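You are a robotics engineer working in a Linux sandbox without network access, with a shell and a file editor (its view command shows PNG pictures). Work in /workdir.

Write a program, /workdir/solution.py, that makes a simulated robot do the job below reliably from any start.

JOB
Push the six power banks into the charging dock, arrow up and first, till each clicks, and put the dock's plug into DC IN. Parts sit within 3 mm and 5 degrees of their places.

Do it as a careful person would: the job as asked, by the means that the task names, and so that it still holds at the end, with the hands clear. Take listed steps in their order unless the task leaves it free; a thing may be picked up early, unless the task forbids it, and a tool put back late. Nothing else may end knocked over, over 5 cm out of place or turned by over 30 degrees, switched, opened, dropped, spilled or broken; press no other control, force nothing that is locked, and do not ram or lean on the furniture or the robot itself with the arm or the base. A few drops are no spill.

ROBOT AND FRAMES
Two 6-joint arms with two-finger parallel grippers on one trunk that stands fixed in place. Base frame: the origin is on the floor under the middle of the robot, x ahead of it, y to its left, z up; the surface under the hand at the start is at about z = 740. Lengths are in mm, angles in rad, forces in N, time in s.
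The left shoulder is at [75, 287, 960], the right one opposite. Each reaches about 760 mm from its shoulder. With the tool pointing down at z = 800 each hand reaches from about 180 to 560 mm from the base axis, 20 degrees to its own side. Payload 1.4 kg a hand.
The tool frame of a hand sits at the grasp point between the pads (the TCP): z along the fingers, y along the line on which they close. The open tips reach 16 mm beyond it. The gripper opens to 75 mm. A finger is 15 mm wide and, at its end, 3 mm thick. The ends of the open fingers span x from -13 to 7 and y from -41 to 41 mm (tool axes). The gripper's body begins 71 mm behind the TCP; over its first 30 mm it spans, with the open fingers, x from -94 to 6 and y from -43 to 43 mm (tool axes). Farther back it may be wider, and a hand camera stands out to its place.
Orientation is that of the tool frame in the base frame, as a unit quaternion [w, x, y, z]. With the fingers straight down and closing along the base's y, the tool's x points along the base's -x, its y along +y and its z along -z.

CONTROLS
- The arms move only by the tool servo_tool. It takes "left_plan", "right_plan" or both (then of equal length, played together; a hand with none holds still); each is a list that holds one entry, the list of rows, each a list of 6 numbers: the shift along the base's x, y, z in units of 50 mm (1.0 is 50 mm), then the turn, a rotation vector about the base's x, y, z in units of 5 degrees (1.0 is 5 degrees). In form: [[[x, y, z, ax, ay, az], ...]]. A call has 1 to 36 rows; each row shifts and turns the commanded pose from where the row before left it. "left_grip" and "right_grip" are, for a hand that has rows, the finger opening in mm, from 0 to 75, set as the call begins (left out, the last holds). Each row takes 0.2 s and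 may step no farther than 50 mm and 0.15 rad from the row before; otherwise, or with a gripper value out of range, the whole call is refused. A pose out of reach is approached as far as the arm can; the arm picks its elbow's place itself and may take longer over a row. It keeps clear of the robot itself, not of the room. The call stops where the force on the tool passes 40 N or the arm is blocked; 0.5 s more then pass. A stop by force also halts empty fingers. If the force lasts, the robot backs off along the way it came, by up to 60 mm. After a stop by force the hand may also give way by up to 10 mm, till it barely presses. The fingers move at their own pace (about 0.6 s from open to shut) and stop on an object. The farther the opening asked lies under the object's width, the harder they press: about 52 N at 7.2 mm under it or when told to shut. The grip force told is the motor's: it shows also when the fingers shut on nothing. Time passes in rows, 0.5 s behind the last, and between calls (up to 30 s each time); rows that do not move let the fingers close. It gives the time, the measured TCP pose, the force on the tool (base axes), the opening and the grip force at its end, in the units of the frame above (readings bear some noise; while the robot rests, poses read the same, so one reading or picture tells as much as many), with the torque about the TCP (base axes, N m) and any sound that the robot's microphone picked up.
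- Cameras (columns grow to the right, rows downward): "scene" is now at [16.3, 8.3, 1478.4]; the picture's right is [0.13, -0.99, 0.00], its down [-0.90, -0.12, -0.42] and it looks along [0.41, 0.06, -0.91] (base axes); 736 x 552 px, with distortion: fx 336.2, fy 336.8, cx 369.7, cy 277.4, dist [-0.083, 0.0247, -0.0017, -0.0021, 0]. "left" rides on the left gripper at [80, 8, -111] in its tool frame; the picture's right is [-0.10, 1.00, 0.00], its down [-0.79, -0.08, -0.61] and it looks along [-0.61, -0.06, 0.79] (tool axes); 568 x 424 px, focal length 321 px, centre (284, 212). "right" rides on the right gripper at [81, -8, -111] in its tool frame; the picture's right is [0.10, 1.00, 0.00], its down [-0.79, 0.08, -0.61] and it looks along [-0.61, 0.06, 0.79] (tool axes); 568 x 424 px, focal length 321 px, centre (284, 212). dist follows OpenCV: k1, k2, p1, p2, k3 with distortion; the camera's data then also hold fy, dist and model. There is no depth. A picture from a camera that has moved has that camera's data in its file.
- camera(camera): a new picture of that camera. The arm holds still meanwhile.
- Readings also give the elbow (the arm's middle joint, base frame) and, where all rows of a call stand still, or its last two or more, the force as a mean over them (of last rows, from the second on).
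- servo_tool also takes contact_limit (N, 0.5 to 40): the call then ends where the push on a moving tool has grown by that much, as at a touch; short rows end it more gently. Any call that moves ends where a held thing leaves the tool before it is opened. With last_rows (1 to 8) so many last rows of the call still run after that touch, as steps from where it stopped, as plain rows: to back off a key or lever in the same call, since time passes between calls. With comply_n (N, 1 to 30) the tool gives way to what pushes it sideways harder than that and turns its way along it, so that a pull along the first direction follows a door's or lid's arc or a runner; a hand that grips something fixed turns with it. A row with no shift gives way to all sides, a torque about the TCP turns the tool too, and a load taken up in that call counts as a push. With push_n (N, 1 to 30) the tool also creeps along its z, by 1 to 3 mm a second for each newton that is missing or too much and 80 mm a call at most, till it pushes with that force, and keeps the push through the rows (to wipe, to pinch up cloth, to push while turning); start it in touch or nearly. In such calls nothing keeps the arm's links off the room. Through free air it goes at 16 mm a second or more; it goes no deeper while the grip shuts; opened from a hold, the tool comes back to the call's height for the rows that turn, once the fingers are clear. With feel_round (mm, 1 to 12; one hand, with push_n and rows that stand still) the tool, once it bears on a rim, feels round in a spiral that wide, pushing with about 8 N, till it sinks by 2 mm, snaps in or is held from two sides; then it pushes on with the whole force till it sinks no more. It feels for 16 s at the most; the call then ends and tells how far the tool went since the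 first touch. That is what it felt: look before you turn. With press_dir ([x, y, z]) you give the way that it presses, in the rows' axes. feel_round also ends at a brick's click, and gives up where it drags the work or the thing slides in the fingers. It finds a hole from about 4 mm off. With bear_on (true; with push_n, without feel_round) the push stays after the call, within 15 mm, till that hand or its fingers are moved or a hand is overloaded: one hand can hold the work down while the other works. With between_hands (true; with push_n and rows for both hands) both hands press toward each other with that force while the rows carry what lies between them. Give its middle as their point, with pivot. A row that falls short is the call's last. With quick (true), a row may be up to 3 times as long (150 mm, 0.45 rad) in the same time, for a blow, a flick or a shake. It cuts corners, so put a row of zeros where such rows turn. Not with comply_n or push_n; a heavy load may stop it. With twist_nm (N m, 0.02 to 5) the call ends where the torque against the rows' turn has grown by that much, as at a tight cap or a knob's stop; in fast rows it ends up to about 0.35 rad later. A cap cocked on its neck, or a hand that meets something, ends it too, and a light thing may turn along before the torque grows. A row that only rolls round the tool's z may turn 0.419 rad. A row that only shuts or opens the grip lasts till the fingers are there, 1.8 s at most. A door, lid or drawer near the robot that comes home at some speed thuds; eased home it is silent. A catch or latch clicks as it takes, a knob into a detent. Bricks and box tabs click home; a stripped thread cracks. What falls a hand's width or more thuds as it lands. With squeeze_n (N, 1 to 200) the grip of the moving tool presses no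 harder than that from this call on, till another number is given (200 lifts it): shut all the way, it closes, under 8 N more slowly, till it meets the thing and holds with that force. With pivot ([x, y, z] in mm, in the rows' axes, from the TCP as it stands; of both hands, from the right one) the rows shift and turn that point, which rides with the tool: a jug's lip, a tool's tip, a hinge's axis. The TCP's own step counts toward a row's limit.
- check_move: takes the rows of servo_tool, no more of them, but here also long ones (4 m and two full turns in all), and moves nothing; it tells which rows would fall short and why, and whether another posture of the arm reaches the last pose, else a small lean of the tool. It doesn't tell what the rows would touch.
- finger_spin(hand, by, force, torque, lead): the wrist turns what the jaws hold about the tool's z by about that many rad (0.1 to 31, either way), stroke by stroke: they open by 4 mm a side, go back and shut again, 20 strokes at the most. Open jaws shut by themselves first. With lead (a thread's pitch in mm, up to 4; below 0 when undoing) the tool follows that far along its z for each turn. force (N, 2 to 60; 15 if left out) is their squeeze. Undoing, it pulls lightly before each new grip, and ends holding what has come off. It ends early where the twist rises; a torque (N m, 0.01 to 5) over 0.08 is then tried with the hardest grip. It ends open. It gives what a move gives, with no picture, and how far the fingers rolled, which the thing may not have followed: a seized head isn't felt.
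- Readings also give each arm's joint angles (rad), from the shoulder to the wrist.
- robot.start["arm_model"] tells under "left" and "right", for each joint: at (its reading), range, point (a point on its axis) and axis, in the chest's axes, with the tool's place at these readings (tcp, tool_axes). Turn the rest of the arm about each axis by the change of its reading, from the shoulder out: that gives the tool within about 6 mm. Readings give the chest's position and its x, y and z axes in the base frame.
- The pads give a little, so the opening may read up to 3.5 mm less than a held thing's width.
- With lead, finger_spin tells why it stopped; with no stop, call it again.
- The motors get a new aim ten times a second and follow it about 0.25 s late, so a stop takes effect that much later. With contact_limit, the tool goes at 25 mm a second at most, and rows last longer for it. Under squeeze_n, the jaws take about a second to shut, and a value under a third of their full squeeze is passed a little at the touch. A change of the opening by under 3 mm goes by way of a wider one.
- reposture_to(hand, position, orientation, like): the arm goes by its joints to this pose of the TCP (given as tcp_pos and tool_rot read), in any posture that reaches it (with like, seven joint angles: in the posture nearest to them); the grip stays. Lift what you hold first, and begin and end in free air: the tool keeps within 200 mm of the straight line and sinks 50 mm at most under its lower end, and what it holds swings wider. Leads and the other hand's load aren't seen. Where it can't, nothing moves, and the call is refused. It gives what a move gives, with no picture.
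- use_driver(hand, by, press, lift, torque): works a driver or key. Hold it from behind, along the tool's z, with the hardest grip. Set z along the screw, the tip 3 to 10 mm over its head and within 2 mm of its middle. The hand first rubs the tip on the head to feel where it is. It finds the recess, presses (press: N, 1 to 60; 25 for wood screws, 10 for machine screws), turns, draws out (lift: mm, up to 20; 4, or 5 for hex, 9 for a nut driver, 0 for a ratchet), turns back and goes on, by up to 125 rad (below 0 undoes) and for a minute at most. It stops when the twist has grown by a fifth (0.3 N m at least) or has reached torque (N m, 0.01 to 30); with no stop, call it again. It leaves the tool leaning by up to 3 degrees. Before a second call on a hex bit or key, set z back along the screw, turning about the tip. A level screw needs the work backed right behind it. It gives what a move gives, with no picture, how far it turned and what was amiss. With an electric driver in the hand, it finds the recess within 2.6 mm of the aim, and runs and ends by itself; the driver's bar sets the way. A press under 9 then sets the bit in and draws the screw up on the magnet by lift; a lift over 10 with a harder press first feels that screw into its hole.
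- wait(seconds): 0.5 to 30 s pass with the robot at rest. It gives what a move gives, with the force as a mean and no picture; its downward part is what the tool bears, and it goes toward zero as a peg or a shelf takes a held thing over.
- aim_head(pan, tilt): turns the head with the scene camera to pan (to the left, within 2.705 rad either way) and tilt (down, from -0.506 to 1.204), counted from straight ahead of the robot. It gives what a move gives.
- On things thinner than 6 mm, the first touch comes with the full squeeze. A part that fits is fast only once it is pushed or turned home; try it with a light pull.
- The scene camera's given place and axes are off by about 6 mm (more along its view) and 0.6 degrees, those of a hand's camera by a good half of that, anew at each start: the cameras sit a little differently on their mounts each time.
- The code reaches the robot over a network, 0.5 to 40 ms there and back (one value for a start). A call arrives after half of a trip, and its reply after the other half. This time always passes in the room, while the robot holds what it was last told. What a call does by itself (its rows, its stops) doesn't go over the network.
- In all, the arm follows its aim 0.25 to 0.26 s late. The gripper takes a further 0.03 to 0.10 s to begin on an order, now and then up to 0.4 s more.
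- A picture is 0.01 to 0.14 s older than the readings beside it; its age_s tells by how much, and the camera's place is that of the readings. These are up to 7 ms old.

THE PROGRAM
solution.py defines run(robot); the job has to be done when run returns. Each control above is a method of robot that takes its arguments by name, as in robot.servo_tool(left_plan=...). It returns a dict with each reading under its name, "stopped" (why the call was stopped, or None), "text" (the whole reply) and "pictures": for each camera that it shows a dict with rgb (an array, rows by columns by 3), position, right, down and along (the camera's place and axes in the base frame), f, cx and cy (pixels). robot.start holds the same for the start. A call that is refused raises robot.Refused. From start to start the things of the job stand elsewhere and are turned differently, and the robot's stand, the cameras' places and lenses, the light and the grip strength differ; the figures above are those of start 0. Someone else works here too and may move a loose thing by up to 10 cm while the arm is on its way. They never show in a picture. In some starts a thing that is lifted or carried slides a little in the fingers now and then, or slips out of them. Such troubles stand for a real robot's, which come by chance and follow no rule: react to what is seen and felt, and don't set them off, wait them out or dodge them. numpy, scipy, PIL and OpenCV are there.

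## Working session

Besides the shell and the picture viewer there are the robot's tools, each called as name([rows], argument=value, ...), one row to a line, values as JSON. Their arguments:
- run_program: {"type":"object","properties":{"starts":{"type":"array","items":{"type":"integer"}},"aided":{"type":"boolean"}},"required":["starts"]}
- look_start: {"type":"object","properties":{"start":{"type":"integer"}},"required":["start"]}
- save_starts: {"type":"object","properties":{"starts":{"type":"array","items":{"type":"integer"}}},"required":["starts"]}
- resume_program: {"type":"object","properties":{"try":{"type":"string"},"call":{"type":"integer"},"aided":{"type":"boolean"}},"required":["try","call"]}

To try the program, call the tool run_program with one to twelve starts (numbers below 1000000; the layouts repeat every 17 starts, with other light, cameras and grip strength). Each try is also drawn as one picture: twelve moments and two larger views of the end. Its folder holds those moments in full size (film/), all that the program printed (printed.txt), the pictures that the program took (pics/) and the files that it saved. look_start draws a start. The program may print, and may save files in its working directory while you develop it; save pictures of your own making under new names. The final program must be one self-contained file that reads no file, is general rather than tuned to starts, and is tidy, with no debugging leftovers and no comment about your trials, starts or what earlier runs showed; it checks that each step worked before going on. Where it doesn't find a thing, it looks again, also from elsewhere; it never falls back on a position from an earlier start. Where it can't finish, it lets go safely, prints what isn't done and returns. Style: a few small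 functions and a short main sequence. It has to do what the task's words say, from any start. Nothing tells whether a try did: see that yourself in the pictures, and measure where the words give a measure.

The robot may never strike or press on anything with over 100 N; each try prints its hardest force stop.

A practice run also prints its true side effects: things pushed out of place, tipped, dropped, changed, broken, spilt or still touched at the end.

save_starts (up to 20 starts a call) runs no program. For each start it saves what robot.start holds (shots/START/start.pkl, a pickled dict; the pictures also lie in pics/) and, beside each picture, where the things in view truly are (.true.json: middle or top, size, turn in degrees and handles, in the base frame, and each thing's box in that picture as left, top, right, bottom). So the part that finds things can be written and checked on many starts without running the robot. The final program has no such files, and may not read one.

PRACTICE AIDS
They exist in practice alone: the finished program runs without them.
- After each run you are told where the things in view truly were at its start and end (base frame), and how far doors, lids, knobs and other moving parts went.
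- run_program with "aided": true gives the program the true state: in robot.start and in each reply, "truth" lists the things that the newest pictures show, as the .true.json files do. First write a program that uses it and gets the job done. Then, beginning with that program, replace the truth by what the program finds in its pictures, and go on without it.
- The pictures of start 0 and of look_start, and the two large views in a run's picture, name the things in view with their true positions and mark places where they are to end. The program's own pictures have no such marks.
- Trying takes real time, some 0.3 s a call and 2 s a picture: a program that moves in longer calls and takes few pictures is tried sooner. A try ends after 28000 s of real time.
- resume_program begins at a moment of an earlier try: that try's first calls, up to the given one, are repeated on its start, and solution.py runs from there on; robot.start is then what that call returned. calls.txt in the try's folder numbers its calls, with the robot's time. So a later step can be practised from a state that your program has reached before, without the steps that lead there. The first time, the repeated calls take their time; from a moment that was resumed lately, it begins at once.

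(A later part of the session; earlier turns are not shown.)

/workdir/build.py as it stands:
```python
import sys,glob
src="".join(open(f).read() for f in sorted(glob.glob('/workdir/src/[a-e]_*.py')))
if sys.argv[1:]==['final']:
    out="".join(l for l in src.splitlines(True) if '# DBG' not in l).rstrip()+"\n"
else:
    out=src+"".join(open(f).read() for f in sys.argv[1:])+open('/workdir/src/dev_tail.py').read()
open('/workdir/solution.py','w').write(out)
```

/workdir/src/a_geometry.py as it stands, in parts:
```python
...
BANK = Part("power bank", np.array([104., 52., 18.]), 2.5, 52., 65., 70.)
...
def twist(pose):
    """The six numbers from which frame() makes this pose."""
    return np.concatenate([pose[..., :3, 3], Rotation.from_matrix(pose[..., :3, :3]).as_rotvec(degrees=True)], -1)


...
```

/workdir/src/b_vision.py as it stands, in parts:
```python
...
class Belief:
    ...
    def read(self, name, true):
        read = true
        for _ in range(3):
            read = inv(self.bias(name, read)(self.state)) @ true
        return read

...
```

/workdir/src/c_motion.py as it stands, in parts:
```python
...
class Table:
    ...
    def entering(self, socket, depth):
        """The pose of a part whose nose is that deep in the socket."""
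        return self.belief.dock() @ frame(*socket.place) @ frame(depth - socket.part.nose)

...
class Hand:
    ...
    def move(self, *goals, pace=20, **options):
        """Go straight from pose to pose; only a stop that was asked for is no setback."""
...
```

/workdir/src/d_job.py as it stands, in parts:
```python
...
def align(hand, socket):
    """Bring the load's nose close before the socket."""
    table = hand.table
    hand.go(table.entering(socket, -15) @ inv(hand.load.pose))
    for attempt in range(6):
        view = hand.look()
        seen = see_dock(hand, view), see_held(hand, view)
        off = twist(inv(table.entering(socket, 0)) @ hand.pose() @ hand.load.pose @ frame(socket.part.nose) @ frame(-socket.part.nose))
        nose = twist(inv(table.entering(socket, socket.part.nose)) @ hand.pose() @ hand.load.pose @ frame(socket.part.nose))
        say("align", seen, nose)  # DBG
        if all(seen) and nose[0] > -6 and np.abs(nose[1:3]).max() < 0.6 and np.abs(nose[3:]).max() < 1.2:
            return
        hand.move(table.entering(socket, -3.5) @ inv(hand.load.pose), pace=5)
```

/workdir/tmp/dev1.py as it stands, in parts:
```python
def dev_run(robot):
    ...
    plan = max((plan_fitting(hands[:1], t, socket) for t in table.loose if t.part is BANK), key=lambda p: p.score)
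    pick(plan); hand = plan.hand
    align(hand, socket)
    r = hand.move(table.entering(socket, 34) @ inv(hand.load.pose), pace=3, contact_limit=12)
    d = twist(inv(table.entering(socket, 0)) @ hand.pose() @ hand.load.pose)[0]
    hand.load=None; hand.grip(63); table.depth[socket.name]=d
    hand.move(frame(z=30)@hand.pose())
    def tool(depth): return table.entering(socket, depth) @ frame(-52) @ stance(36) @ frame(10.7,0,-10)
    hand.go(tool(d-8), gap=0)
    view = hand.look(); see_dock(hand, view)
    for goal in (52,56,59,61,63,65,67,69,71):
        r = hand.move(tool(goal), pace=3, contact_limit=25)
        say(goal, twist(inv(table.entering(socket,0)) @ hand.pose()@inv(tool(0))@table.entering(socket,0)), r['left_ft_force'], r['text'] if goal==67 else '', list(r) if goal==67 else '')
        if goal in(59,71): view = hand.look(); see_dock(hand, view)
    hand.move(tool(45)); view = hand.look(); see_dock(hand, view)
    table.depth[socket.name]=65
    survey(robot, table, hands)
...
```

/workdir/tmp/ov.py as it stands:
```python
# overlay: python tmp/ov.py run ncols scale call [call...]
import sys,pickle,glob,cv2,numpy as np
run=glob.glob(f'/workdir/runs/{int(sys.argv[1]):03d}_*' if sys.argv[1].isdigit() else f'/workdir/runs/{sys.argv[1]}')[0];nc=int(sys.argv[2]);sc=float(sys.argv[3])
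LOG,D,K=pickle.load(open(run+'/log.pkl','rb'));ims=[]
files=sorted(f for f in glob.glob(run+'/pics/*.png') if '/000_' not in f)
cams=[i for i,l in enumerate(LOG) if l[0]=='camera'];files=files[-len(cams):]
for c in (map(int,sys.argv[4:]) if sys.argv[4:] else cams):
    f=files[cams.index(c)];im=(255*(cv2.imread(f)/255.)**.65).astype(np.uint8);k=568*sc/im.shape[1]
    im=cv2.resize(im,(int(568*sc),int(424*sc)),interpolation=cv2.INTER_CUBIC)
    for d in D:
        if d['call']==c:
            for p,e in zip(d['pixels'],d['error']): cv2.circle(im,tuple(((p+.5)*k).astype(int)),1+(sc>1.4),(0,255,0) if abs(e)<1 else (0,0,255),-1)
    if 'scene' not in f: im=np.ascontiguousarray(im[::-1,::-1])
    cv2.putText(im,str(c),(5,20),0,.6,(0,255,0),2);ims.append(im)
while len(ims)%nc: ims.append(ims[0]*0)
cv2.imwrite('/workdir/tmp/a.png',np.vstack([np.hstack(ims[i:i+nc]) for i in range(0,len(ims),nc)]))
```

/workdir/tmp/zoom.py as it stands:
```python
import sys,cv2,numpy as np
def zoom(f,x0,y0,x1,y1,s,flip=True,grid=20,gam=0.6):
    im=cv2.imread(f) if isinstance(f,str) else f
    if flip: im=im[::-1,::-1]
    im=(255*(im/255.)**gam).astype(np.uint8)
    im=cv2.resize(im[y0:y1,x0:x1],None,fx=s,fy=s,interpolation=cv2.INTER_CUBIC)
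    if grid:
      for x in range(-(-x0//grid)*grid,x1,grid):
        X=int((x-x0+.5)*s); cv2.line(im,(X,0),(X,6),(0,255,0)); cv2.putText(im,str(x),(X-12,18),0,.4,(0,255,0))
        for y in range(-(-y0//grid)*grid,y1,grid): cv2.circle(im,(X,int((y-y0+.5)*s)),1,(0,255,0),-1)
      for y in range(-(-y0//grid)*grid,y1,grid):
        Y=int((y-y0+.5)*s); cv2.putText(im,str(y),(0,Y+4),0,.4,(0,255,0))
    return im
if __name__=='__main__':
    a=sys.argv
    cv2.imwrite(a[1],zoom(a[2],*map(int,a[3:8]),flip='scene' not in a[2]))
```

```bash
cd /workdir; cat runs/009_start6/notes.txt
```

```text
[9] lying 0.92 [ 1.13  2.02 -0.07 -0.01 -0.07 -0.94]
[11] lying 0.94 [ 0.47 -0.61  0.01  0.01  0.06 -0.02]
[13] down [-0.87  0.89  0.45  0.19  0.05 -0.04]
[14] gap 51.50
[17] held 0.74 [-1.07 -0.67  0.04  0.35 -0.11 -0.42]
[17] align (np.True_, True) [-17.67  -0.99   3.57   0.54  -0.18  -0.35]
[19] held 0.80 [-0.07 -0.07 -0.11  0.06 -0.1  -0.04]
[19] align (np.True_, True) [-3.18 -1.57 -1.12 -0.19 -0.14  0.06]
[21] held 0.77 [ 0.09 -0.09 -0.16 -0.02  0.07 -0.12]
[21] align (np.True_, True) [-2.84 -0.49 -1.45 -0.14  0.02 -0.04]
[23] held 0.83 [-0.01 -0.03  0.02  0.   -0.12  0.11]
[23] align (np.True_, True) [-3.73  0.13 -1.03 -0.01  0.16 -0.04]
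[25] held 0.76 [ 0.06 -0.14  0.22 -0.03  0.11 -0.  ]
[25] align (np.True_, True) [-3.31  0.67 -0.07 -0.07  0.16 -0.09]
[27] held 0.79 [ 0.05  0.13 -0.16  0.    0.01 -0.04]
[27] align (np.True_, True) [-3.05  1.46  1.18  0.21 -0.1   0.25]
[34] STOP stopped in row 5 (left hand): the force on the tool passed its limit at 48 N (the readings are from after the 
[34] 52 [50.49  0.97 25.69  1.08 -4.44  0.43] [-6.2, 0.1, 15.4]  
[35] STOP stopped in row 4 (left hand): the force on the tool changed by as much as was asked; the commanded pose now li
[35] 56 [51.76  0.42 25.92  1.15 -3.57  0.19] [-3.3, -0.9, 10.2]  
[36] STOP stopped in row 5 (left hand): the force on the tool changed by as much as was asked; the commanded pose now li
[36] 59 [52.44 -0.44 24.55  1.3  -2.07 -0.26] [-4.5, 0.1, 10.4]  
[38] STOP stopped in row 5 (left hand): the force on the tool changed by as much as was asked; the commanded pose now li
[38] 61 [51.63 -2.51 22.14  0.11 -0.83 -0.4 ] [-4.5, 0.2, 11.3]  
[39] STOP stopped in row 5 (left hand): the force on the tool changed by as much as was asked; the commanded pose now li
[39] 63 [51.94 -2.45 21.8   0.05 -0.47 -0.15] [-2.7, -0.1, 10.7]  
[40] STOP stopped in row 5 (left hand): the force on the tool changed by as much as was asked; the commanded pose now li
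[40] 65 [52.14 -2.43 21.81  0.2  -0.32 -0.19] [-0.4, 0.3, 7.9]  
[41] STOP stopped in row 4 (left hand): the force on the tool changed by as much as was asked; the commanded pose now li
[41] 67 [52.64 -2.23 21.83 -0.01 -0.1  -0.23] [-3.0, -0.2, 8.5] time: 61.9
left_tcp_pos: [441.3, 146.8, 796.6]
left_tool_rot: [0.311, 0.015, 0.95, 0.001]
left_ft_force: [-3.0, -0.2, 8.5]
left_moment: [-0.01, 0.1, 0.0]
left_finger_gap: 0.3
left_gripper_force: 1.3
left_joint angles: [0.449, 0.452, 0.0, 2.149, -0.044, 1.826, 0.34]
left_elbow: [181.4, 239.4, 1199.1]
right_tcp_pos: [171.1, -519.0, 1019.0]
right_tool_rot: [-0.001, 0.344, 0.939, -0.001]
right_ft_force: [-0.6, 0.9, -0.2]
right_moment: [0.02, 0.03, 0.0]
right_finger_gap: 74.8
right_gripper_force: 0.0
right_joint angles: [-1.04, 0.065, 0.0, 1.604, 1.475, 1.573, -0.34]
right_elbow: [76.4, -332.1, 1223.3]
left joints allow a turn about the tool's z of: [2.443, -1.745]
chest position: [-0.1, 0.0, 960.0]
chest axes: [[1.0, 0.0, 0.0002], [0.0, 1.0, 0.0], [-0.0002, 0.0, 1.0]]
head pan, tilt: [0.136, 1.028]
stops so far: 1, the hardest at 48 N
stopped in row 4 (left hand): the force on the tool changed by as much as was asked; the commanded pose now lies on the row's line, as far along as the tool got ['stopped', 'text', 'time', 'left_tcp_pos', 'left_tool_rot', 'left_ft_force', 'left_moment', 'left_finger_gap', 'left_gripper_force', 'left_joint angles', 'left_elbow', 'right_tcp_pos', 'right_tool_rot', 'right_ft_force', 'right_moment', 'right_finger_gap', 'right_gripper_force', 'right_joint angles', 'right_elbow', "left joints allow a turn about the tool's z of", 'chest position', 'chest axes', 'head pan, tilt', 'stops so far', 'stopped in row 4 (left hand)', 'pictures']
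[42] STOP stopped in row 5 (left hand): the force on the tool changed by as much as was asked; the commanded pose now li
[42] 69 [53.03 -2.48 21.41  0.22  0.16 -0.5 ] [-7.1, 1.4, 9.1]  
[43] STOP stopped in row 4 (left hand): the force on the tool changed by as much as was asked; the commanded pose now li
[43] 71 [53.62 -2.79 20.9   0.59  0.41 -0.48] [-3.4, 0.0, 10.6]  
[45] STOP stopped in row 3 (left hand): the force on the tool passed its limit at 53 N (the readings are from after the 
[45] Traceback (most recent call last):
  File "solution.py", line 863, in run
    _run(Logged(robot))
    ~~~~^^^^^^^^^^^^^^^
  File "solution.py", line 813, in dev_run
    hand.move(tool(45)); view = hand.look(); see_dock(hand, view)
    ~~~~~~~~~^^^^^^^^^^
  File "solution.py", line 575, in move
    raise Setback(f"the {self.name} arm was stopped: {reply['stopped']}")
<run_path>.Setback: the left arm was stopped: stopped in row 3 (left hand): the force on the tool passed its limit at 53 N (the readings are from after the stop); the commanded pose is now the measured one
```

```bash
cd /workdir; python tmp/ov.py 9 3 1 27 33 37 ; cat > tmp/calls.py <<'E'
import sys,pickle,glob,numpy as np
np.set_printoptions(precision=1,suppress=True,linewidth=200)
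run=glob.glob(f'/workdir/runs/{int(sys.argv[1]):03d}_*' if sys.argv[1].isdigit() else f'/workdir/runs/{sys.argv[1]}')[0]
LOG,D,K=pickle.load(open(run+'/log.pkl','rb'));last=LOG[0][2]
for i,(n,k,r) in enumerate(LOG):
    if int(sys.argv[2])<=i<=int(sys.argv[3]) and n=='servo_tool':
        h='left' if 'left_plan' in k else 'right';R=np.array(k[h+'_plan'][0])
        print(i,h[0],len(R),'ask',R.sum(0)*[50,50,50,5,5,5],'got',np.array(r[h+'_tcp_pos'])-last[h+'_tcp_pos'],'at',r[h+'_tcp_pos'],'F',r[h+'_ft_force'],'gap',r[h+'_finger_gap'],{a:b for a,b in k.items() if 'plan' not in a},(r['stopped'] or '')[:70],'t',r['time'])
    if 'time' in r: last=r
E
python tmp/calls.py 9 16 45
```

```text
16 l 16 ask [ 27.3 203.9   1.3  -0.4  -0.   67.1] got [ 26.4 203.6   3.7] at [408.3, 148.5, 786.8] F [-1.0, -0.3, -0.1] gap 51.5 {}  t 34.5
18 l 4 ask [14.3  0.6 -3.2 -0.5  0.2  0.3] got [14.6 -0.8 -4.4] at [422.9, 147.7, 782.4] F [-2.8, 0.3, 0.6] gap 51.5 {}  t 36.3
20 l 2 ask [-0.3  1.6  1.3  0.2  0.1 -0.1] got [0.5 1.3 0.2] at [423.4, 149.0, 782.6] F [0.8, -1.0, -2.2] gap 51.5 {}  t 37.6
22 l 2 ask [-0.7  0.4  1.4  0.1 -0.   0. ] got [-1.   0.5  0.8] at [422.4, 149.5, 783.4] F [1.2, -0.6, -3.1] gap 51.5 {}  t 38.9
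24 l 2 ask [ 0.2 -0.2  0.8  0.  -0.2  0. ] got [0.2 0.8 0.7] at [422.6, 150.3, 784.1] F [2.5, -1.0, -2.1] gap 51.5 {}  t 40.2
26 l 2 ask [-0.2 -0.8 -0.1  0.1 -0.2  0.1] got [-0.1 -1.3  1.3] at [422.5, 149.0, 785.4] F [1.5, 0.2, -2.5] gap 51.5 {}  t 41.5
28 l 2 ask [-0.4 -1.1 -1.  -0.2  0.1 -0.3] got [-0.8 -0.6 -0.9] at [421.7, 148.4, 784.5] F [0.4, -0.6, -1.7] gap 51.5 {}  t 42.9
29 l 14 ask [38.  -0.4  0.   0.  -0.1 -0.2] got [36.3  0.8  0.3] at [458.0, 149.2, 784.8] F [2.9, -1.3, -2.5] gap 51.5 {'contact_limit': 12}  t 46.2
30 l 4 ask [ 0.  0.  0. -0.  0.  0.] got [ 0.9 -0.7  0.2] at [458.9, 148.5, 785.0] F [0.3, -0.6, -0.9] gap 63.7 {'left_grip': 63.0}  t 47.8
31 l 3 ask [-0.1  0.  29.9  0.   0.   0. ] got [ 3.6 -0.3 29.7] at [462.5, 148.2, 814.7] F [-0.8, 0.3, -1.5] gap 63.7 {}  t 49.0
32 l 3 ask [-49.2  -0.5 -38.8   0.5  -3.7  -0.4] got [-30.   -2.9 -21. ] at [432.5, 145.3, 793.7] F [-0.2, 1.0, 13.0] gap 0.3 {'left_grip': 0.0}  t 50.9
34 l 9 ask [  6.3   0.9 -20.1   0.    5.8  -1. ] got [5.1 1.6 0.6] at [437.6, 146.9, 794.3] F [-6.2, 0.1, 15.4] gap 0.8 {'contact_limit': 25} stopped in row 5 (left hand): the force on the tool passed its limit a t 53.0
35 l 9 ask [  5.5  -0.5 -20.4  -1.1   4.4  -0.4] got [ 1.4 -0.1  1.4] at [439.0, 146.8, 795.7] F [-3.3, -0.9, 10.2] gap 0.5 {'contact_limit': 25} stopped in row 4 (left hand): the force on the tool changed by as much t 54.4
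36 l 9 ask [  7.3  -0.2 -21.7  -1.2   3.5  -0.2] got [ 0.8 -0.2  0.5] at [439.8, 146.6, 796.2] F [-4.5, 0.1, 10.4] gap 0.4 {'contact_limit': 25} stopped in row 5 (left hand): the force on the tool changed by as much t 55.9
38 l 9 ask [  9.9   2.5 -21.4  -1.1   1.8   0.8] got [ 0.5  0.3 -0.2] at [440.3, 146.9, 796.0] F [-4.5, 0.2, 11.3] gap 0.4 {'contact_limit': 25} stopped in row 5 (left hand): the force on the tool changed by as much t 57.6
39 l 10 ask [ 11.4   2.2 -21.2  -0.1   0.8   0.4] got [ 0.3 -0.3  0.1] at [440.6, 146.6, 796.1] F [-2.7, -0.1, 10.7] gap 0.4 {'contact_limit': 25} stopped in row 5 (left hand): the force on the tool changed by as much t 59.1
40 l 10 ask [ 13.1   2.4 -21.3  -0.1   0.4   0.1] got [0.2 0.  0.2] at [440.8, 146.6, 796.3] F [-0.4, 0.3, 7.9] gap 0.4 {'contact_limit': 25} stopped in row 5 (left hand): the force on the tool changed by as much t 60.5
41 l 10 ask [ 14.9   2.3 -21.4  -0.2   0.3   0.2] got [0.5 0.2 0.3] at [441.3, 146.8, 796.6] F [-3.0, -0.2, 8.5] gap 0.3 {'contact_limit': 25} stopped in row 4 (left hand): the force on the tool changed by as much t 61.9
42 l 11 ask [ 16.4   2.1 -21.7   0.    0.1   0.2] got [ 0.4  0.  -0.1] at [441.7, 146.8, 796.5] F [-7.1, 1.4, 9.1] gap 0.3 {'contact_limit': 25} stopped in row 5 (left hand): the force on the tool changed by as much t 63.3
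43 l 11 ask [ 18.    2.1 -21.6  -0.2  -0.2   0.5] got [ 0.6 -0.4 -0.2] at [442.3, 146.4, 796.3] F [-3.4, 0.0, 10.6] gap 0.3 {'contact_limit': 25} stopped in row 4 (left hand): the force on the tool changed by as much t 64.8
45 l 3 ask [ -8.7   2.6 -21.9  -0.6  -0.4   0.6] got [ 0.   0.2 -0.5] at [442.3, 146.6, 795.8] F [-6.0, -0.9, 12.8] gap 0.0 {} stopped in row 3 (left hand): the force on the tool passed its limit a t 66.5
```

View /workdir/tmp/a.png

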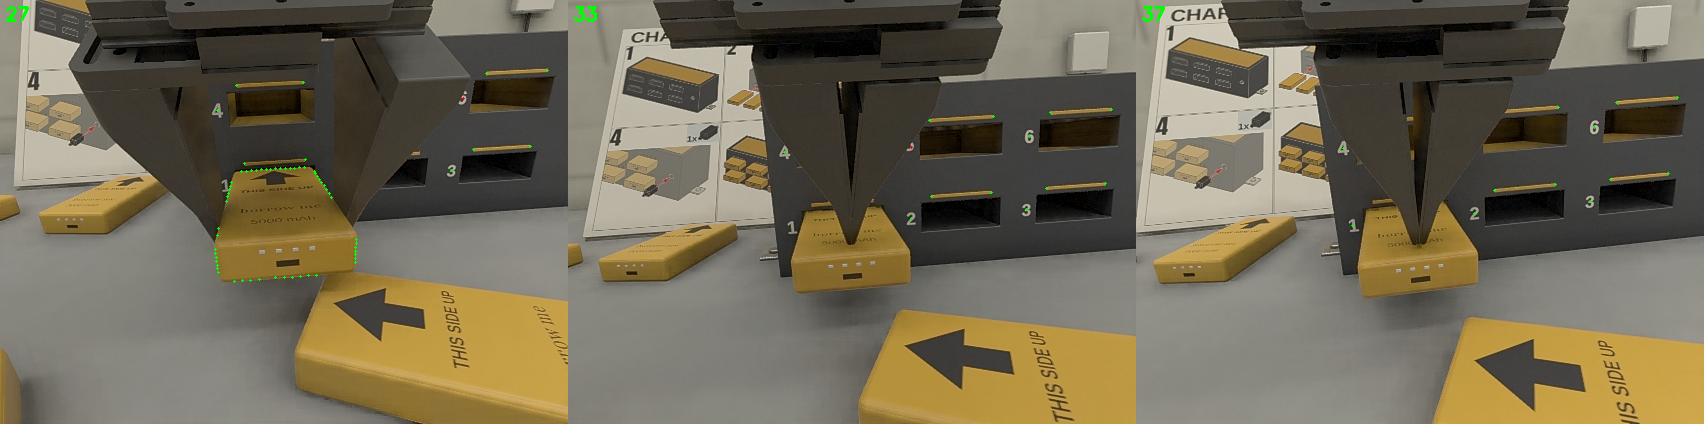

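```bash
cd /workdir; sed -i 's/hand.go(tool(d-8), gap=0)/hand.grip(0); hand.go(tool(d-8))/; s/, r\[.text.\] if goal==67 else .., list(r) if goal==67 else ..)/)/' tmp/dev1.py
python - <<'E'
p='src/d_job.py';s=open(p).read()
a=s.index("        off = twist(inv(table.entering(socket, 0))");b=s.index("        nose = twist")
s=s[:a]+s[b:]
s=s.replace("np.abs(nose[1:3]).max() < 0.6 and np.abs(nose[3:]).max() < 1.2","np.abs(nose[1:3]).max() < (1 if socket.part is BANK else .5) and np.abs(nose[3:]).max() < 1.5")
s=s.replace("hand.move(table.entering(socket, -3.5) @ inv(hand.load.pose), pace=5)","hand.move(*(table.entering(socket, depth) @ inv(hand.load.pose) for depth in (-14, -3.5)), pace=5)")
open(p,'w').write(s)
E
sed -i 's/\[l for l in r\["text"\].split("\\n") if "sound" in l.lower() or "click" in l.lower()\])/[l for l in r["text"].split("\\n") if "sound" in l.lower() or "click" in l.lower()], [a for a in r if "sound" in a or "hear" in a])/' src/dev_tail.py; python build.py tmp/dev1.py
```

```text
(no output)
```

run_program(starts=[6])

```text
start 6: the program ran to its end; ended at 130 s after 78 calls; force stops 1, the hardest at 40 N; side effects: none; picture: runs/010_start6/film.png
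truly, at the start (base frame, mm): rental power bank middle [569.0, 288.0, 749.0], turned -101.0 degrees; rental power bank middle [534.0, 412.0, 749.0], turned -107.0 degrees; rental power bank middle [330.0, 241.0, 749.0], turned -55.0 degrees; rental power bank middle [382.0, 375.0, 749.0], turned -90.0 degrees; rental power bank middle [375.0, 95.0, 749.0], turned -24.0 degrees; rental power bank middle [392.0, -78.0, 749.0], turned -157.0 degrees; dock plug middle [466.0, -215.0, 747.0], turned -92.0 degrees
truly, at the end (base frame, mm): rental power bank middle [569.0, 288.0, 749.0], turned -101.0 degrees; rental power bank middle [534.0, 412.0, 749.0], turned -107.0 degrees; rental power bank middle [330.0, 241.0, 749.0], turned -55.0 degrees; rental power bank middle [382.0, 375.0, 749.0], turned -90.0 degrees; rental power bank middle [375.0, 95.0, 749.0], turned -24.0 degrees; rental power bank middle [521.0, 150.0, 774.0], turned -90.0 degrees; dock plug middle [483.0, -51.0, 747.0], turned -73.0 degrees; dock cord middle [533.0, -228.0, 743.0]; dock leaflet middle [753.0, 223.0, 873.0], turned -90.0 degrees
```

```bash
cd /workdir; cat runs/010_start6/notes.txt | cut -c1-220
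```

```text
[9] lying 0.91 [ 0.65  2.27 -0.08 -0.02 -0.07 -0.77]
[11] lying 0.88 [ 1.06 -0.57  0.04  0.02  0.07 -0.02]
[13] down [ 0.13 -0.75 -0.39  0.05 -0.03  0.17]
[14] gap 51.50
[17] held 0.76 [ 0.44 -0.59 -0.02  0.04  0.06 -0.38]
[17] align (np.True_, True) [-17.1   -0.81   4.37  -0.02  -0.01  -0.16]
[19] held 0.79 [-0.12 -0.27 -0.08  0.04 -0.03 -0.  ]
[19] align (np.True_, True) [-1.92 -1.78  0.09 -0.03 -0.22 -0.02]
[21] held 0.79 [ 0.05  0.47  0.28 -0.11  0.04  0.08]
[21] align (np.True_, True) [-3.72  0.1  -0.73 -0.04 -0.31 -0.15]
[28] STOP stopped in row 8 (left hand): the force on the tool changed by as much as was asked; the commanded pose now li
[28] 52 [27.7   2.51 -7.45  0.94  3.51 -0.56] [0.3, -1.3, 0.7]
[29] STOP stopped in row 9 (left hand): the force on the tool changed by as much as was asked; the commanded pose now li
[29] 56 [ 26.47   3.45 -13.53   1.35   6.13  -0.94] [-1.5, -0.9, 1.2]
[30] STOP stopped in row 11 (left hand): the force on the tool changed by as much as was asked; the commanded pose now l
[30] 59 [ 26.1    4.36 -16.12   1.66   7.44  -1.09] [-0.3, 0.0, 1.3]
[32] STOP stopped in row 12 (left hand): the force on the tool changed by as much as was asked; the commanded pose now l
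[32] 61 [ 26.84   3.86 -18.46   1.75   8.    -1.36] [-1.9, 0.5, 2.9]
[33] STOP stopped in row 13 (left hand): the force on the tool changed by as much as was asked; the commanded pose now l
[33] 63 [ 28.11   4.61 -19.38   1.75   8.11  -1.35] [-0.6, -0.1, 1.9]
[34] 65 [ 32.18   6.02 -20.2    2.04   7.78  -1.11] [-16.2, 0.8, 13.8]
[35] STOP stopped in row 10 (left hand): the force on the tool passed its limit at 40 N (the readings are from after the
[35] 67 [ 24.7    8.71 -25.32   2.61  10.09  -1.26] [-2.4, 1.0, 1.6]
[36] STOP stopped in row 17 (left hand): the force on the tool changed by as much as was asked; the commanded pose now l
[36] 69 [ 30.6    7.58 -24.09   2.46   9.15  -1.18] [0.7, -0.2, 1.4]
[37] 71 [64.02  3.74 -6.34  0.99  1.62  0.05] [-3.3, 0.2, 3.3]
[47] 9.14 [ 456.34 -216.68  747.     -0.     -0.     -5.33] [-14.79   0.    11.51   0.   -38.5    0.  ]
[49] lying 0.82 [11.1   3.48 -0.26 -0.    0.    3.25]
[51] lying 0.82 [ 2.73 -1.09  0.14  0.01 -0.01 -0.34]
[53] down [-0.86  0.39  0.09 -0.01 -0.07 -0.04]
[54] gap 13.00
[57] held 0.54 [ 0.14  0.1  -1.12 -0.21 -1.64  1.41]
[57] align (np.True_, True) [-15.01   2.44   0.22  -0.44  -1.54   1.38]
[59] held 0.20 [ 2.95  0.28  2.48 -0.21 -1.83  0.35]
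[59] align (np.True_, False) [-2.54 -0.34 -2.12 -0.01  0.17  0.28]
[61] held 0.52 [ 0.69  0.06 -0.1  -0.43 -5.12  0.23]
[61] align (np.True_, True) [-3.16 -0.18  3.83 -0.55 -5.43 -0.01]
[63] held 0.44 [ 0.69 -0.04 -0.67 -0.21  2.18 -0.39]
[63] align (np.True_, True) [-1.02  1.64 -2.53 -0.06  2.52 -0.38]
[65] held 0.54 [-0.18  0.04  0.49 -0.18 -2.75  0.14]
[65] align (np.True_, True) [-5.19 -0.38  2.23 -0.18 -3.03  0.35]
[67] held 0.57 [-0.36  0.05  0.75 -0.39 -2.85 -0.07]
[67] align (np.True_, True) [-3.88 -1.67  3.3  -0.35 -2.95  0.05]
[69] 2 [ 1.88  1.27 -0.37 -0.3   0.15 -0.06] [-2.9, -1.5, 0.1]
[70] 5 [ 4.65  0.04 -0.07  0.19  0.02  0.28] [-1.4, -1.2, -0.9]
[71] 8 [ 7.38  0.54 -0.58  0.3  -0.12 -0.19] [-2.8, -2.6, 0.6]
[72] 10 [10.03 -0.2  -0.6  -0.01  0.5   0.09] [2.9, 0.7, -0.7]
[73] 12 [ 9.74  1.07  0.   -0.01  0.5   0.08] [-5.2, -3.1, 0.9]
[74] 14 [10.57 -0.36 -0.49  0.02  0.49  0.43] [-2.8, 1.7, 3.3]
[75] held 0.41 [ 1.19 -0.32 -0.28  0.1   1.35 -0.09]
```

```bash
cd /workdir; python tmp/ov.py 10 3 1 27 31 38 40 49 51 57 59 61 67 75 78; python tmp/calls.py 10 22 39
```

```text
22 l 14 ask [37.9 -0.5  1.3  0.   0.3  0.1] got [37.5  0.3  1.5] at [459.3, 150.1, 783.7] F [-2.6, 0.9, 0.0] gap 51.5 {'contact_limit': 12}  t 42.7
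23 l 4 ask [ 0.  0.  0.  0.  0. -0.] got [ 2.1 -0.6  1.5] at [461.4, 149.5, 785.2] F [-1.9, 0.9, 0.7] gap 63.6 {'left_grip': 63.0}  t 44.2
24 l 3 ask [ 0.  -0.  29.9  0.   0.   0. ] got [ 1.6 -0.8 30.4] at [463.0, 148.7, 815.6] F [-0.6, 0.5, -1.6] gap 63.6 {}  t 45.4
25 l 4 ask [ 0.  0.  0.  0.  0. -0.] got [-0.4 -0.3  0.3] at [462.6, 148.4, 815.9] F [0.6, -1.0, -0.8] gap 0.0 {'left_grip': 0.0}  t 47.3
26 l 6 ask [-46.7   0.5 -40.3  -0.3  -4.1  -0.4] got [-48.4   2.7 -40.4] at [414.2, 151.1, 775.5] F [-0.2, 0.5, 2.0] gap 0.0 {}  t 49.3
28 l 11 ask [27.3 -3.2 -0.3  0.2 -0.1 -0.2] got [ 3.3  0.1 -3.8] at [417.5, 151.2, 771.7] F [0.3, -1.3, 0.7] gap 0.0 {'contact_limit': 25} stopped in row 8 (left hand): the force on the tool changed by as much t 51.9
29 l 11 ask [28.1 -3.2  3.6 -1.  -3.5  0.6] got [-0.8  1.4 -3.1] at [416.7, 152.6, 768.6] F [-1.5, -0.9, 1.2] gap 0.0 {'contact_limit': 25} stopped in row 9 (left hand): the force on the tool changed by as much t 54.2
30 l 12 ask [32.  -4.5  6.7 -1.4 -6.2  1. ] got [-0.1  1.1 -1.1] at [416.6, 153.7, 767.5] F [-0.3, 0.0, 1.3] gap 0.0 {'contact_limit': 25} stopped in row 11 (left hand): the force on the tool changed by as muc t 56.9
32 l 13 ask [34.3 -4.6  8.2 -1.7 -7.6  1.6] got [ 1.   0.5 -1.4] at [417.6, 154.2, 766.1] F [-1.9, 0.5, 2.9] gap 0.0 {'contact_limit': 25} stopped in row 12 (left hand): the force on the tool changed by as muc t 60.1
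33 l 14 ask [35.3 -5.2  9.6 -1.8 -8.   1.4] got [ 1.3  0.7 -0.8] at [418.9, 154.9, 765.3] F [-0.6, -0.1, 1.9] gap 0.0 {'contact_limit': 25} stopped in row 13 (left hand): the force on the tool changed by as muc t 63.2
34 l 14 ask [36.  -5.9 10.4 -1.8 -8.2  1.4] got [ 4.   1.1 -1.2] at [422.9, 156.0, 764.1] F [-16.2, 0.8, 13.8] gap 0.0 {'contact_limit': 25}  t 66.6
35 l 14 ask [34.  -7.  11.6 -2.1 -7.8  1.1] got [-7.   2.7 -2.6] at [415.9, 158.7, 761.5] F [-2.4, 1.0, 1.6] gap 0.0 {'contact_limit': 25} stopped in row 10 (left hand): the force on the tool passed its limit  t 68.9
36 l 17 ask [ 43.   -9.8  14.2  -2.6 -10.2   1.3] got [ 5.7 -1.2  0.2] at [421.6, 157.5, 761.7] F [0.7, -0.2, 1.4] gap 0.0 {'contact_limit': 25} stopped in row 17 (left hand): the force on the tool changed by as muc t 72.8
37 l 16 ask [39.3 -8.6 14.  -2.5 -9.2  1.2] got [32.4 -5.   9.4] at [454.0, 152.5, 771.1] F [-3.3, 0.2, 3.3] gap 0.1 {'contact_limit': 25}  t 76.6
39 l 2 ask [-18.7  -3.3   4.5  -0.9  -1.6  -0. ] got [-10.5  -5.7   7.2] at [443.5, 146.8, 778.3] F [2.9, 0.1, -2.0] gap 0.0 {}  t 77.8
```

View /workdir/tmp/a.png

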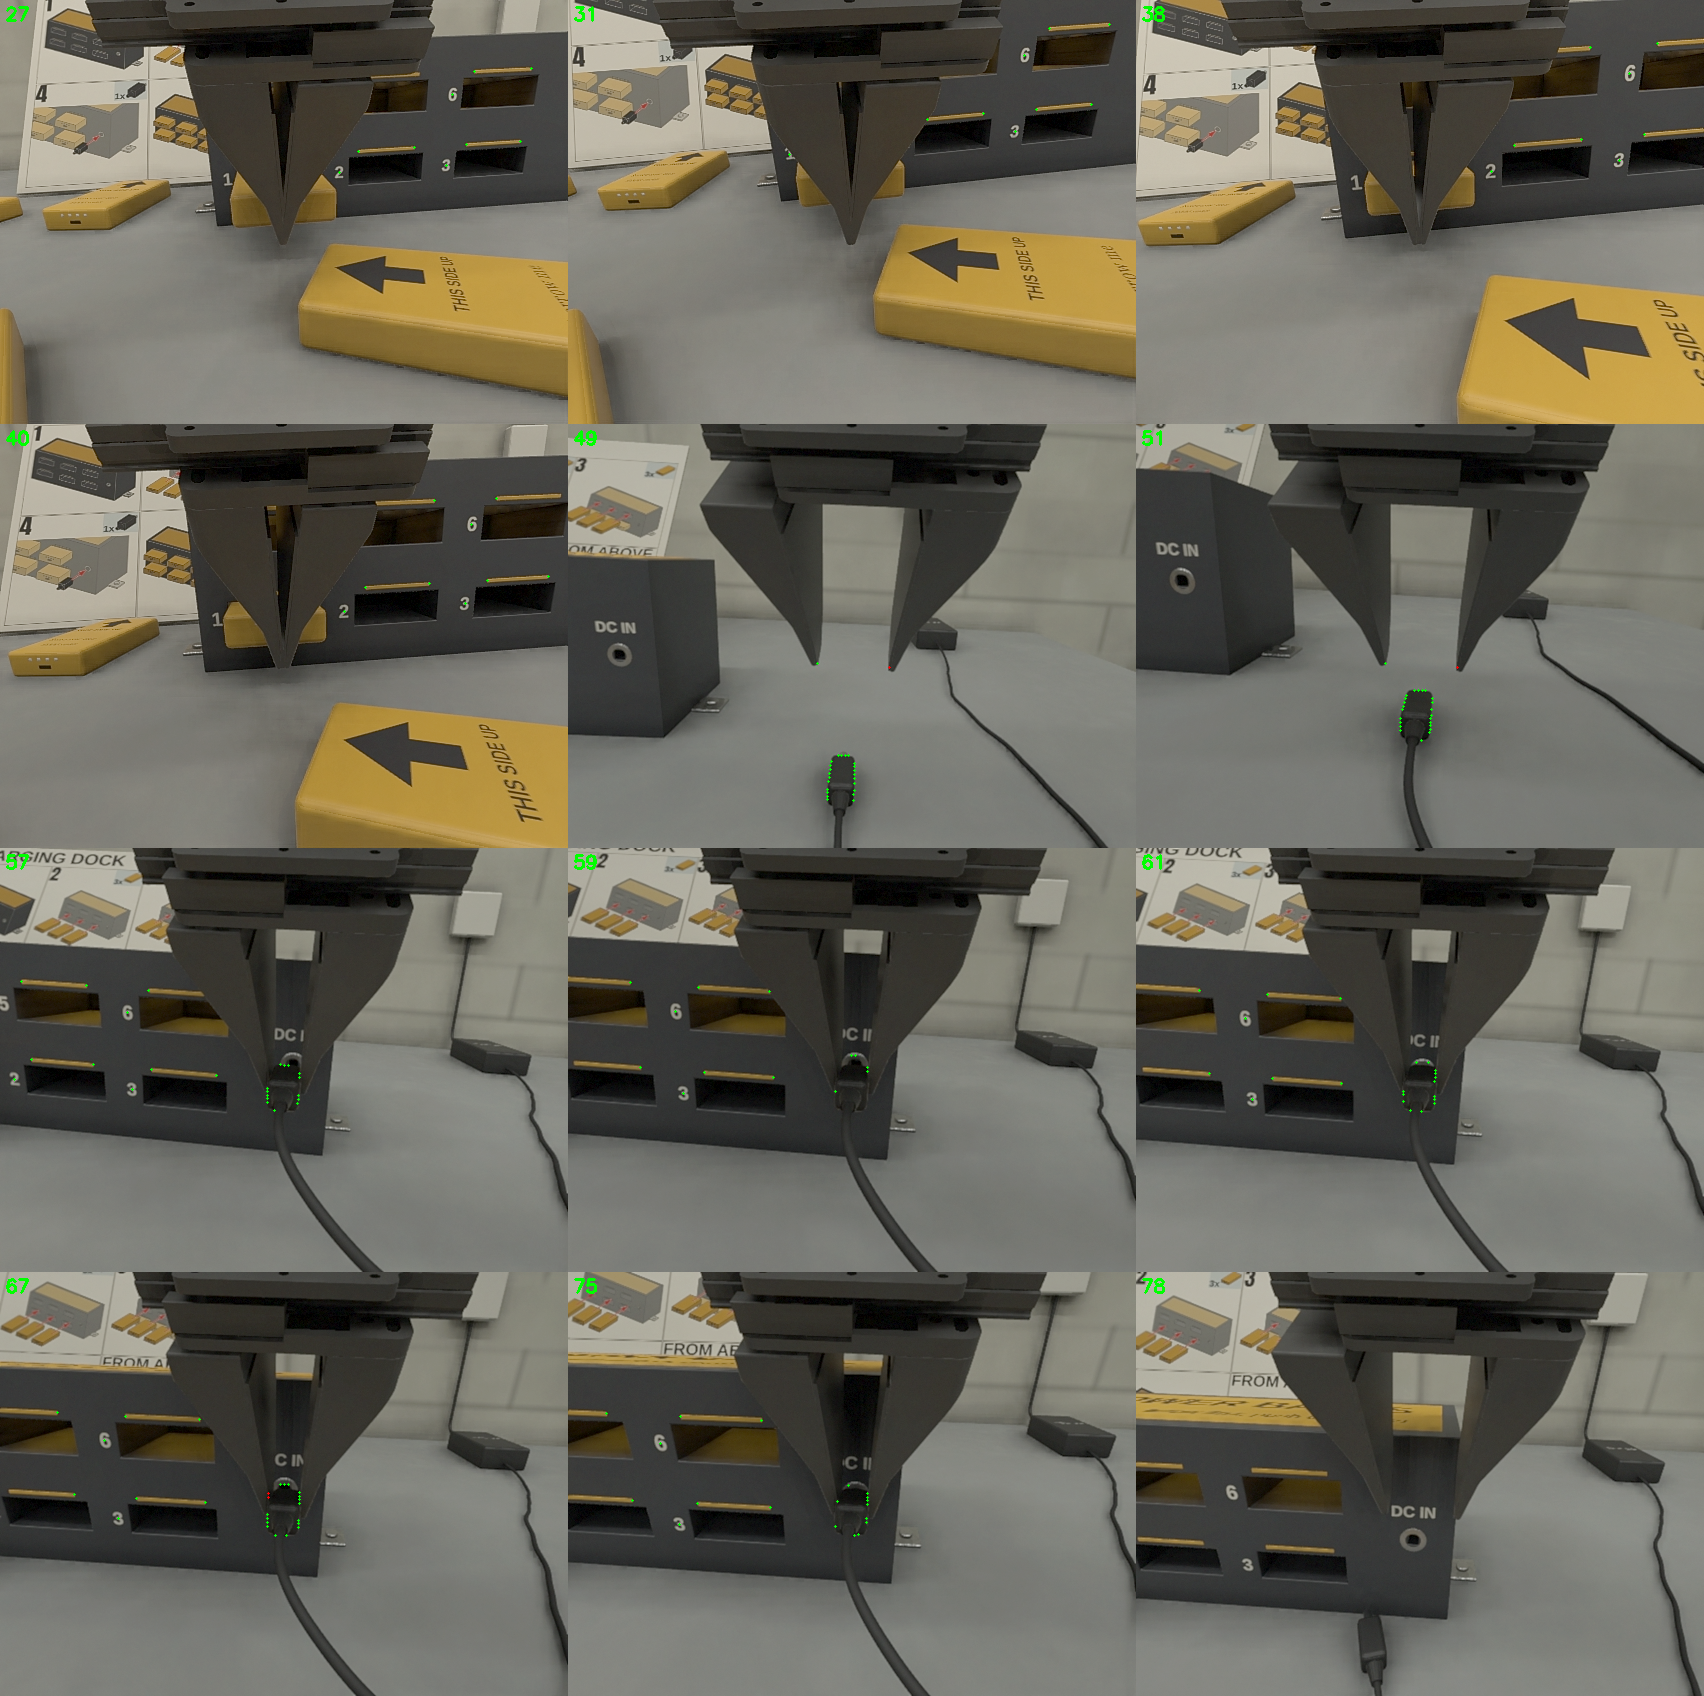

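```bash
cd /workdir; python tmp/calls.py 10 66 78; python - <<'E'
import pickle
L,D,K=pickle.load(open('/workdir/runs/010_start6/log.pkl','rb'))
base=set(L[2][2])
for i,(n,k,r) in enumerate(L):
    if n=='servo_tool':
        ex=[l for l in r['text'].split('\n') if not l.startswith(('left','right','time','chest','head','stop'))]
        if ex: print(i,ex)
print(L[37][2]['text'][-400:])
E
ls runs/010_start6/film; python tmp/zoom.py tmp/b.png runs/010_start6/pics/075_right.png 230 170 340 290 6;python tmp/zoom.py tmp/c.png runs/010_start6/pics/057_right.png 230 170 340 290 6; python tmp/zoom.py tmp/m0.png runs/010_start6/pics/051_right.png 0 100 110 220 6;python -c "
import cv2,numpy as np;cv2.imwrite('/workdir/tmp/a.png',np.hstack([cv2.imread('/workdir/tmp/'+f+'.png') for f in ('b','c','m0')]))"
```

```text
66 r 7 ask [ 2.5  0.6  0.   0.2  3.  -0.3] got [ 2.4 -1.3  1.2] at [465.5, -74.6, 817.4] F [-2.8, -0.9, -0.2] gap 13.0 {}  t 116.8
68 r 7 ask [ 1.1  1.6 -1.2  0.4  2.9 -0.1] got [ 1.1  1.6 -1.5] at [466.6, -73.0, 815.9] F [-2.7, -1.5, 0.5] gap 13.0 {}  t 119.0
69 r 4 ask [ 5.5  0.1  0.4  0.3 -0.   0.1] got [5.4 1.5 0.1] at [472.0, -71.5, 816.0] F [-2.9, -1.5, 0.1] gap 13.0 {'contact_limit': 15}  t 120.4
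70 r 3 ask [ 3.1 -1.4  0.4  0.3 -0.2  0.1] got [ 2.7 -1.4  0.3] at [474.7, -72.9, 816.3] F [-1.4, -1.2, -0.9] gap 13.0 {'contact_limit': 15}  t 121.5
71 r 3 ask [ 3.4  0.1  0.1 -0.2 -0.  -0.3] got [ 2.7  0.6 -0.5] at [477.4, -72.3, 815.8] F [-2.8, -2.6, 0.6] gap 13.0 {'contact_limit': 15}  t 122.7
72 r 3 ask [ 2.7 -0.5  0.7 -0.3  0.1  0.2] got [ 2.8 -0.7  0.2] at [480.2, -73.0, 816.0] F [2.9, 0.7, -0.7] gap 13.0 {'contact_limit': 15}  t 123.8
73 r 2 ask [ 1.9  0.2  0.5  0.  -0.5 -0.1] got [-0.3  1.3  0.6] at [479.9, -71.7, 816.6] F [-5.2, -3.1, 0.9] gap 13.0 {'contact_limit': 15}  t 125.0
74 r 4 ask [ 4.1 -1.1 -0.1  0.  -0.5 -0.1] got [ 0.8 -1.5 -0.5] at [480.7, -73.2, 816.1] F [-2.8, 1.7, 3.3] gap 13.0 {'contact_limit': 15}  t 126.3
76 r 4 ask [ 0.  0.  0.  0. -0. -0.] got [-1.   0.2 -0.4] at [479.7, -73.0, 815.7] F [1.4, -0.3, 0.4] gap 29.7 {'right_grip': 30.0}  t 128.6
77 r 3 ask [-10.1   0.   29.9   0.    0.   -0. ] got [-2.8 -2.4 29.2] at [476.9, -75.4, 844.9] F [2.1, 1.4, -0.5] gap 29.7 {}  t 129.8
37 ['heard: snap']
right_finger_gap: 74.8
right_gripper_force: 0.0
right_joint angles: [-1.038, 0.07, 0.0, 1.6, 1.477, 1.576, -0.333]
right_elbow: [79.1, -331.4, 1217.7]
left joints allow a turn about the tool's z of: [2.443, -1.745]
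chest position: [-0.1, 0.0, 960.0]
chest axes: [[1.0, 0.0, 0.0002], [0.0, 1.0, 0.0], [-0.0002, 0.0, 1.0]]
head pan, tilt: [0.136, 1.028]
heard: snap
stops so far: 1, the hardest at 40 N
00_0s.png
01_8s.png
02_22s.png
03_34s.png
04_49s.png
05_63s.png
06_77s.png
07_84s.png
08_95s.png
09_107s.png
10_122s.png
11_130s.png[ WARN:0@0.009] global loadsave.cpp:275 findDecoder imread_('runs/010_start6/pics/057_right.png'): can't open/read file: check file path/integrity
Traceback (most recent call last):
  File "/workdir/tmp/zoom.py", line 16, in <module>
    cv2.imwrite(a[1],zoom(a[2],*map(int,a[3:8]),flip='scene' not in a[2]))
                     ~~~~^^^^^^^^^^^^^^^^^^^^^^^^^^^^^^^^^^^^^^^^^^^^^^^^
  File "/workdir/tmp/zoom.py", line 4, in zoom
    if flip: im=im[::-1,::-1]
                ~~^^^^^^^^^^^
TypeError: 'NoneType' object is not subscriptable
[ WARN:0@0.014] global loadsave.cpp:275 findDecoder imread_('runs/010_start6/pics/051_right.png'): can't open/read file: check file path/integrity
Traceback (most recent call last):
  File "/workdir/tmp/zoom.py", line 16, in <module>
    cv2.imwrite(a[1],zoom(a[2],*map(int,a[3:8]),flip='scene' not in a[2]))
                     ~~~~^^^^^^^^^^^^^^^^^^^^^^^^^^^^^^^^^^^^^^^^^^^^^^^^
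  File "/workdir/tmp/zoom.py", line 4, in zoom
    if flip: im=im[::-1,::-1]
                ~~^^^^^^^^^^^
TypeError: 'NoneType' object is not subscriptable
Traceback (most recent call last):
  File "<string>", line 2, in <module>
    import cv2,numpy as np;cv2.imwrite('/workdir/tmp/a.png',np.hstack([cv2.imread('/workdir/tmp/'+f+'.png') for f in ('b','c','m0')]))
                                                            ~~~~~~~~~^^^^^^^^^^^^^^^^^^^^^^^^^^^^^^^^^^^^^^^^^^^^^^^^^^^^^^^^^^^^^^^^
ValueError: all the input array dimensions except for the concatenation axis must match exactly, but along dimension 0, the array at index 0 has size 720 and the array at index 1 has size 688
```

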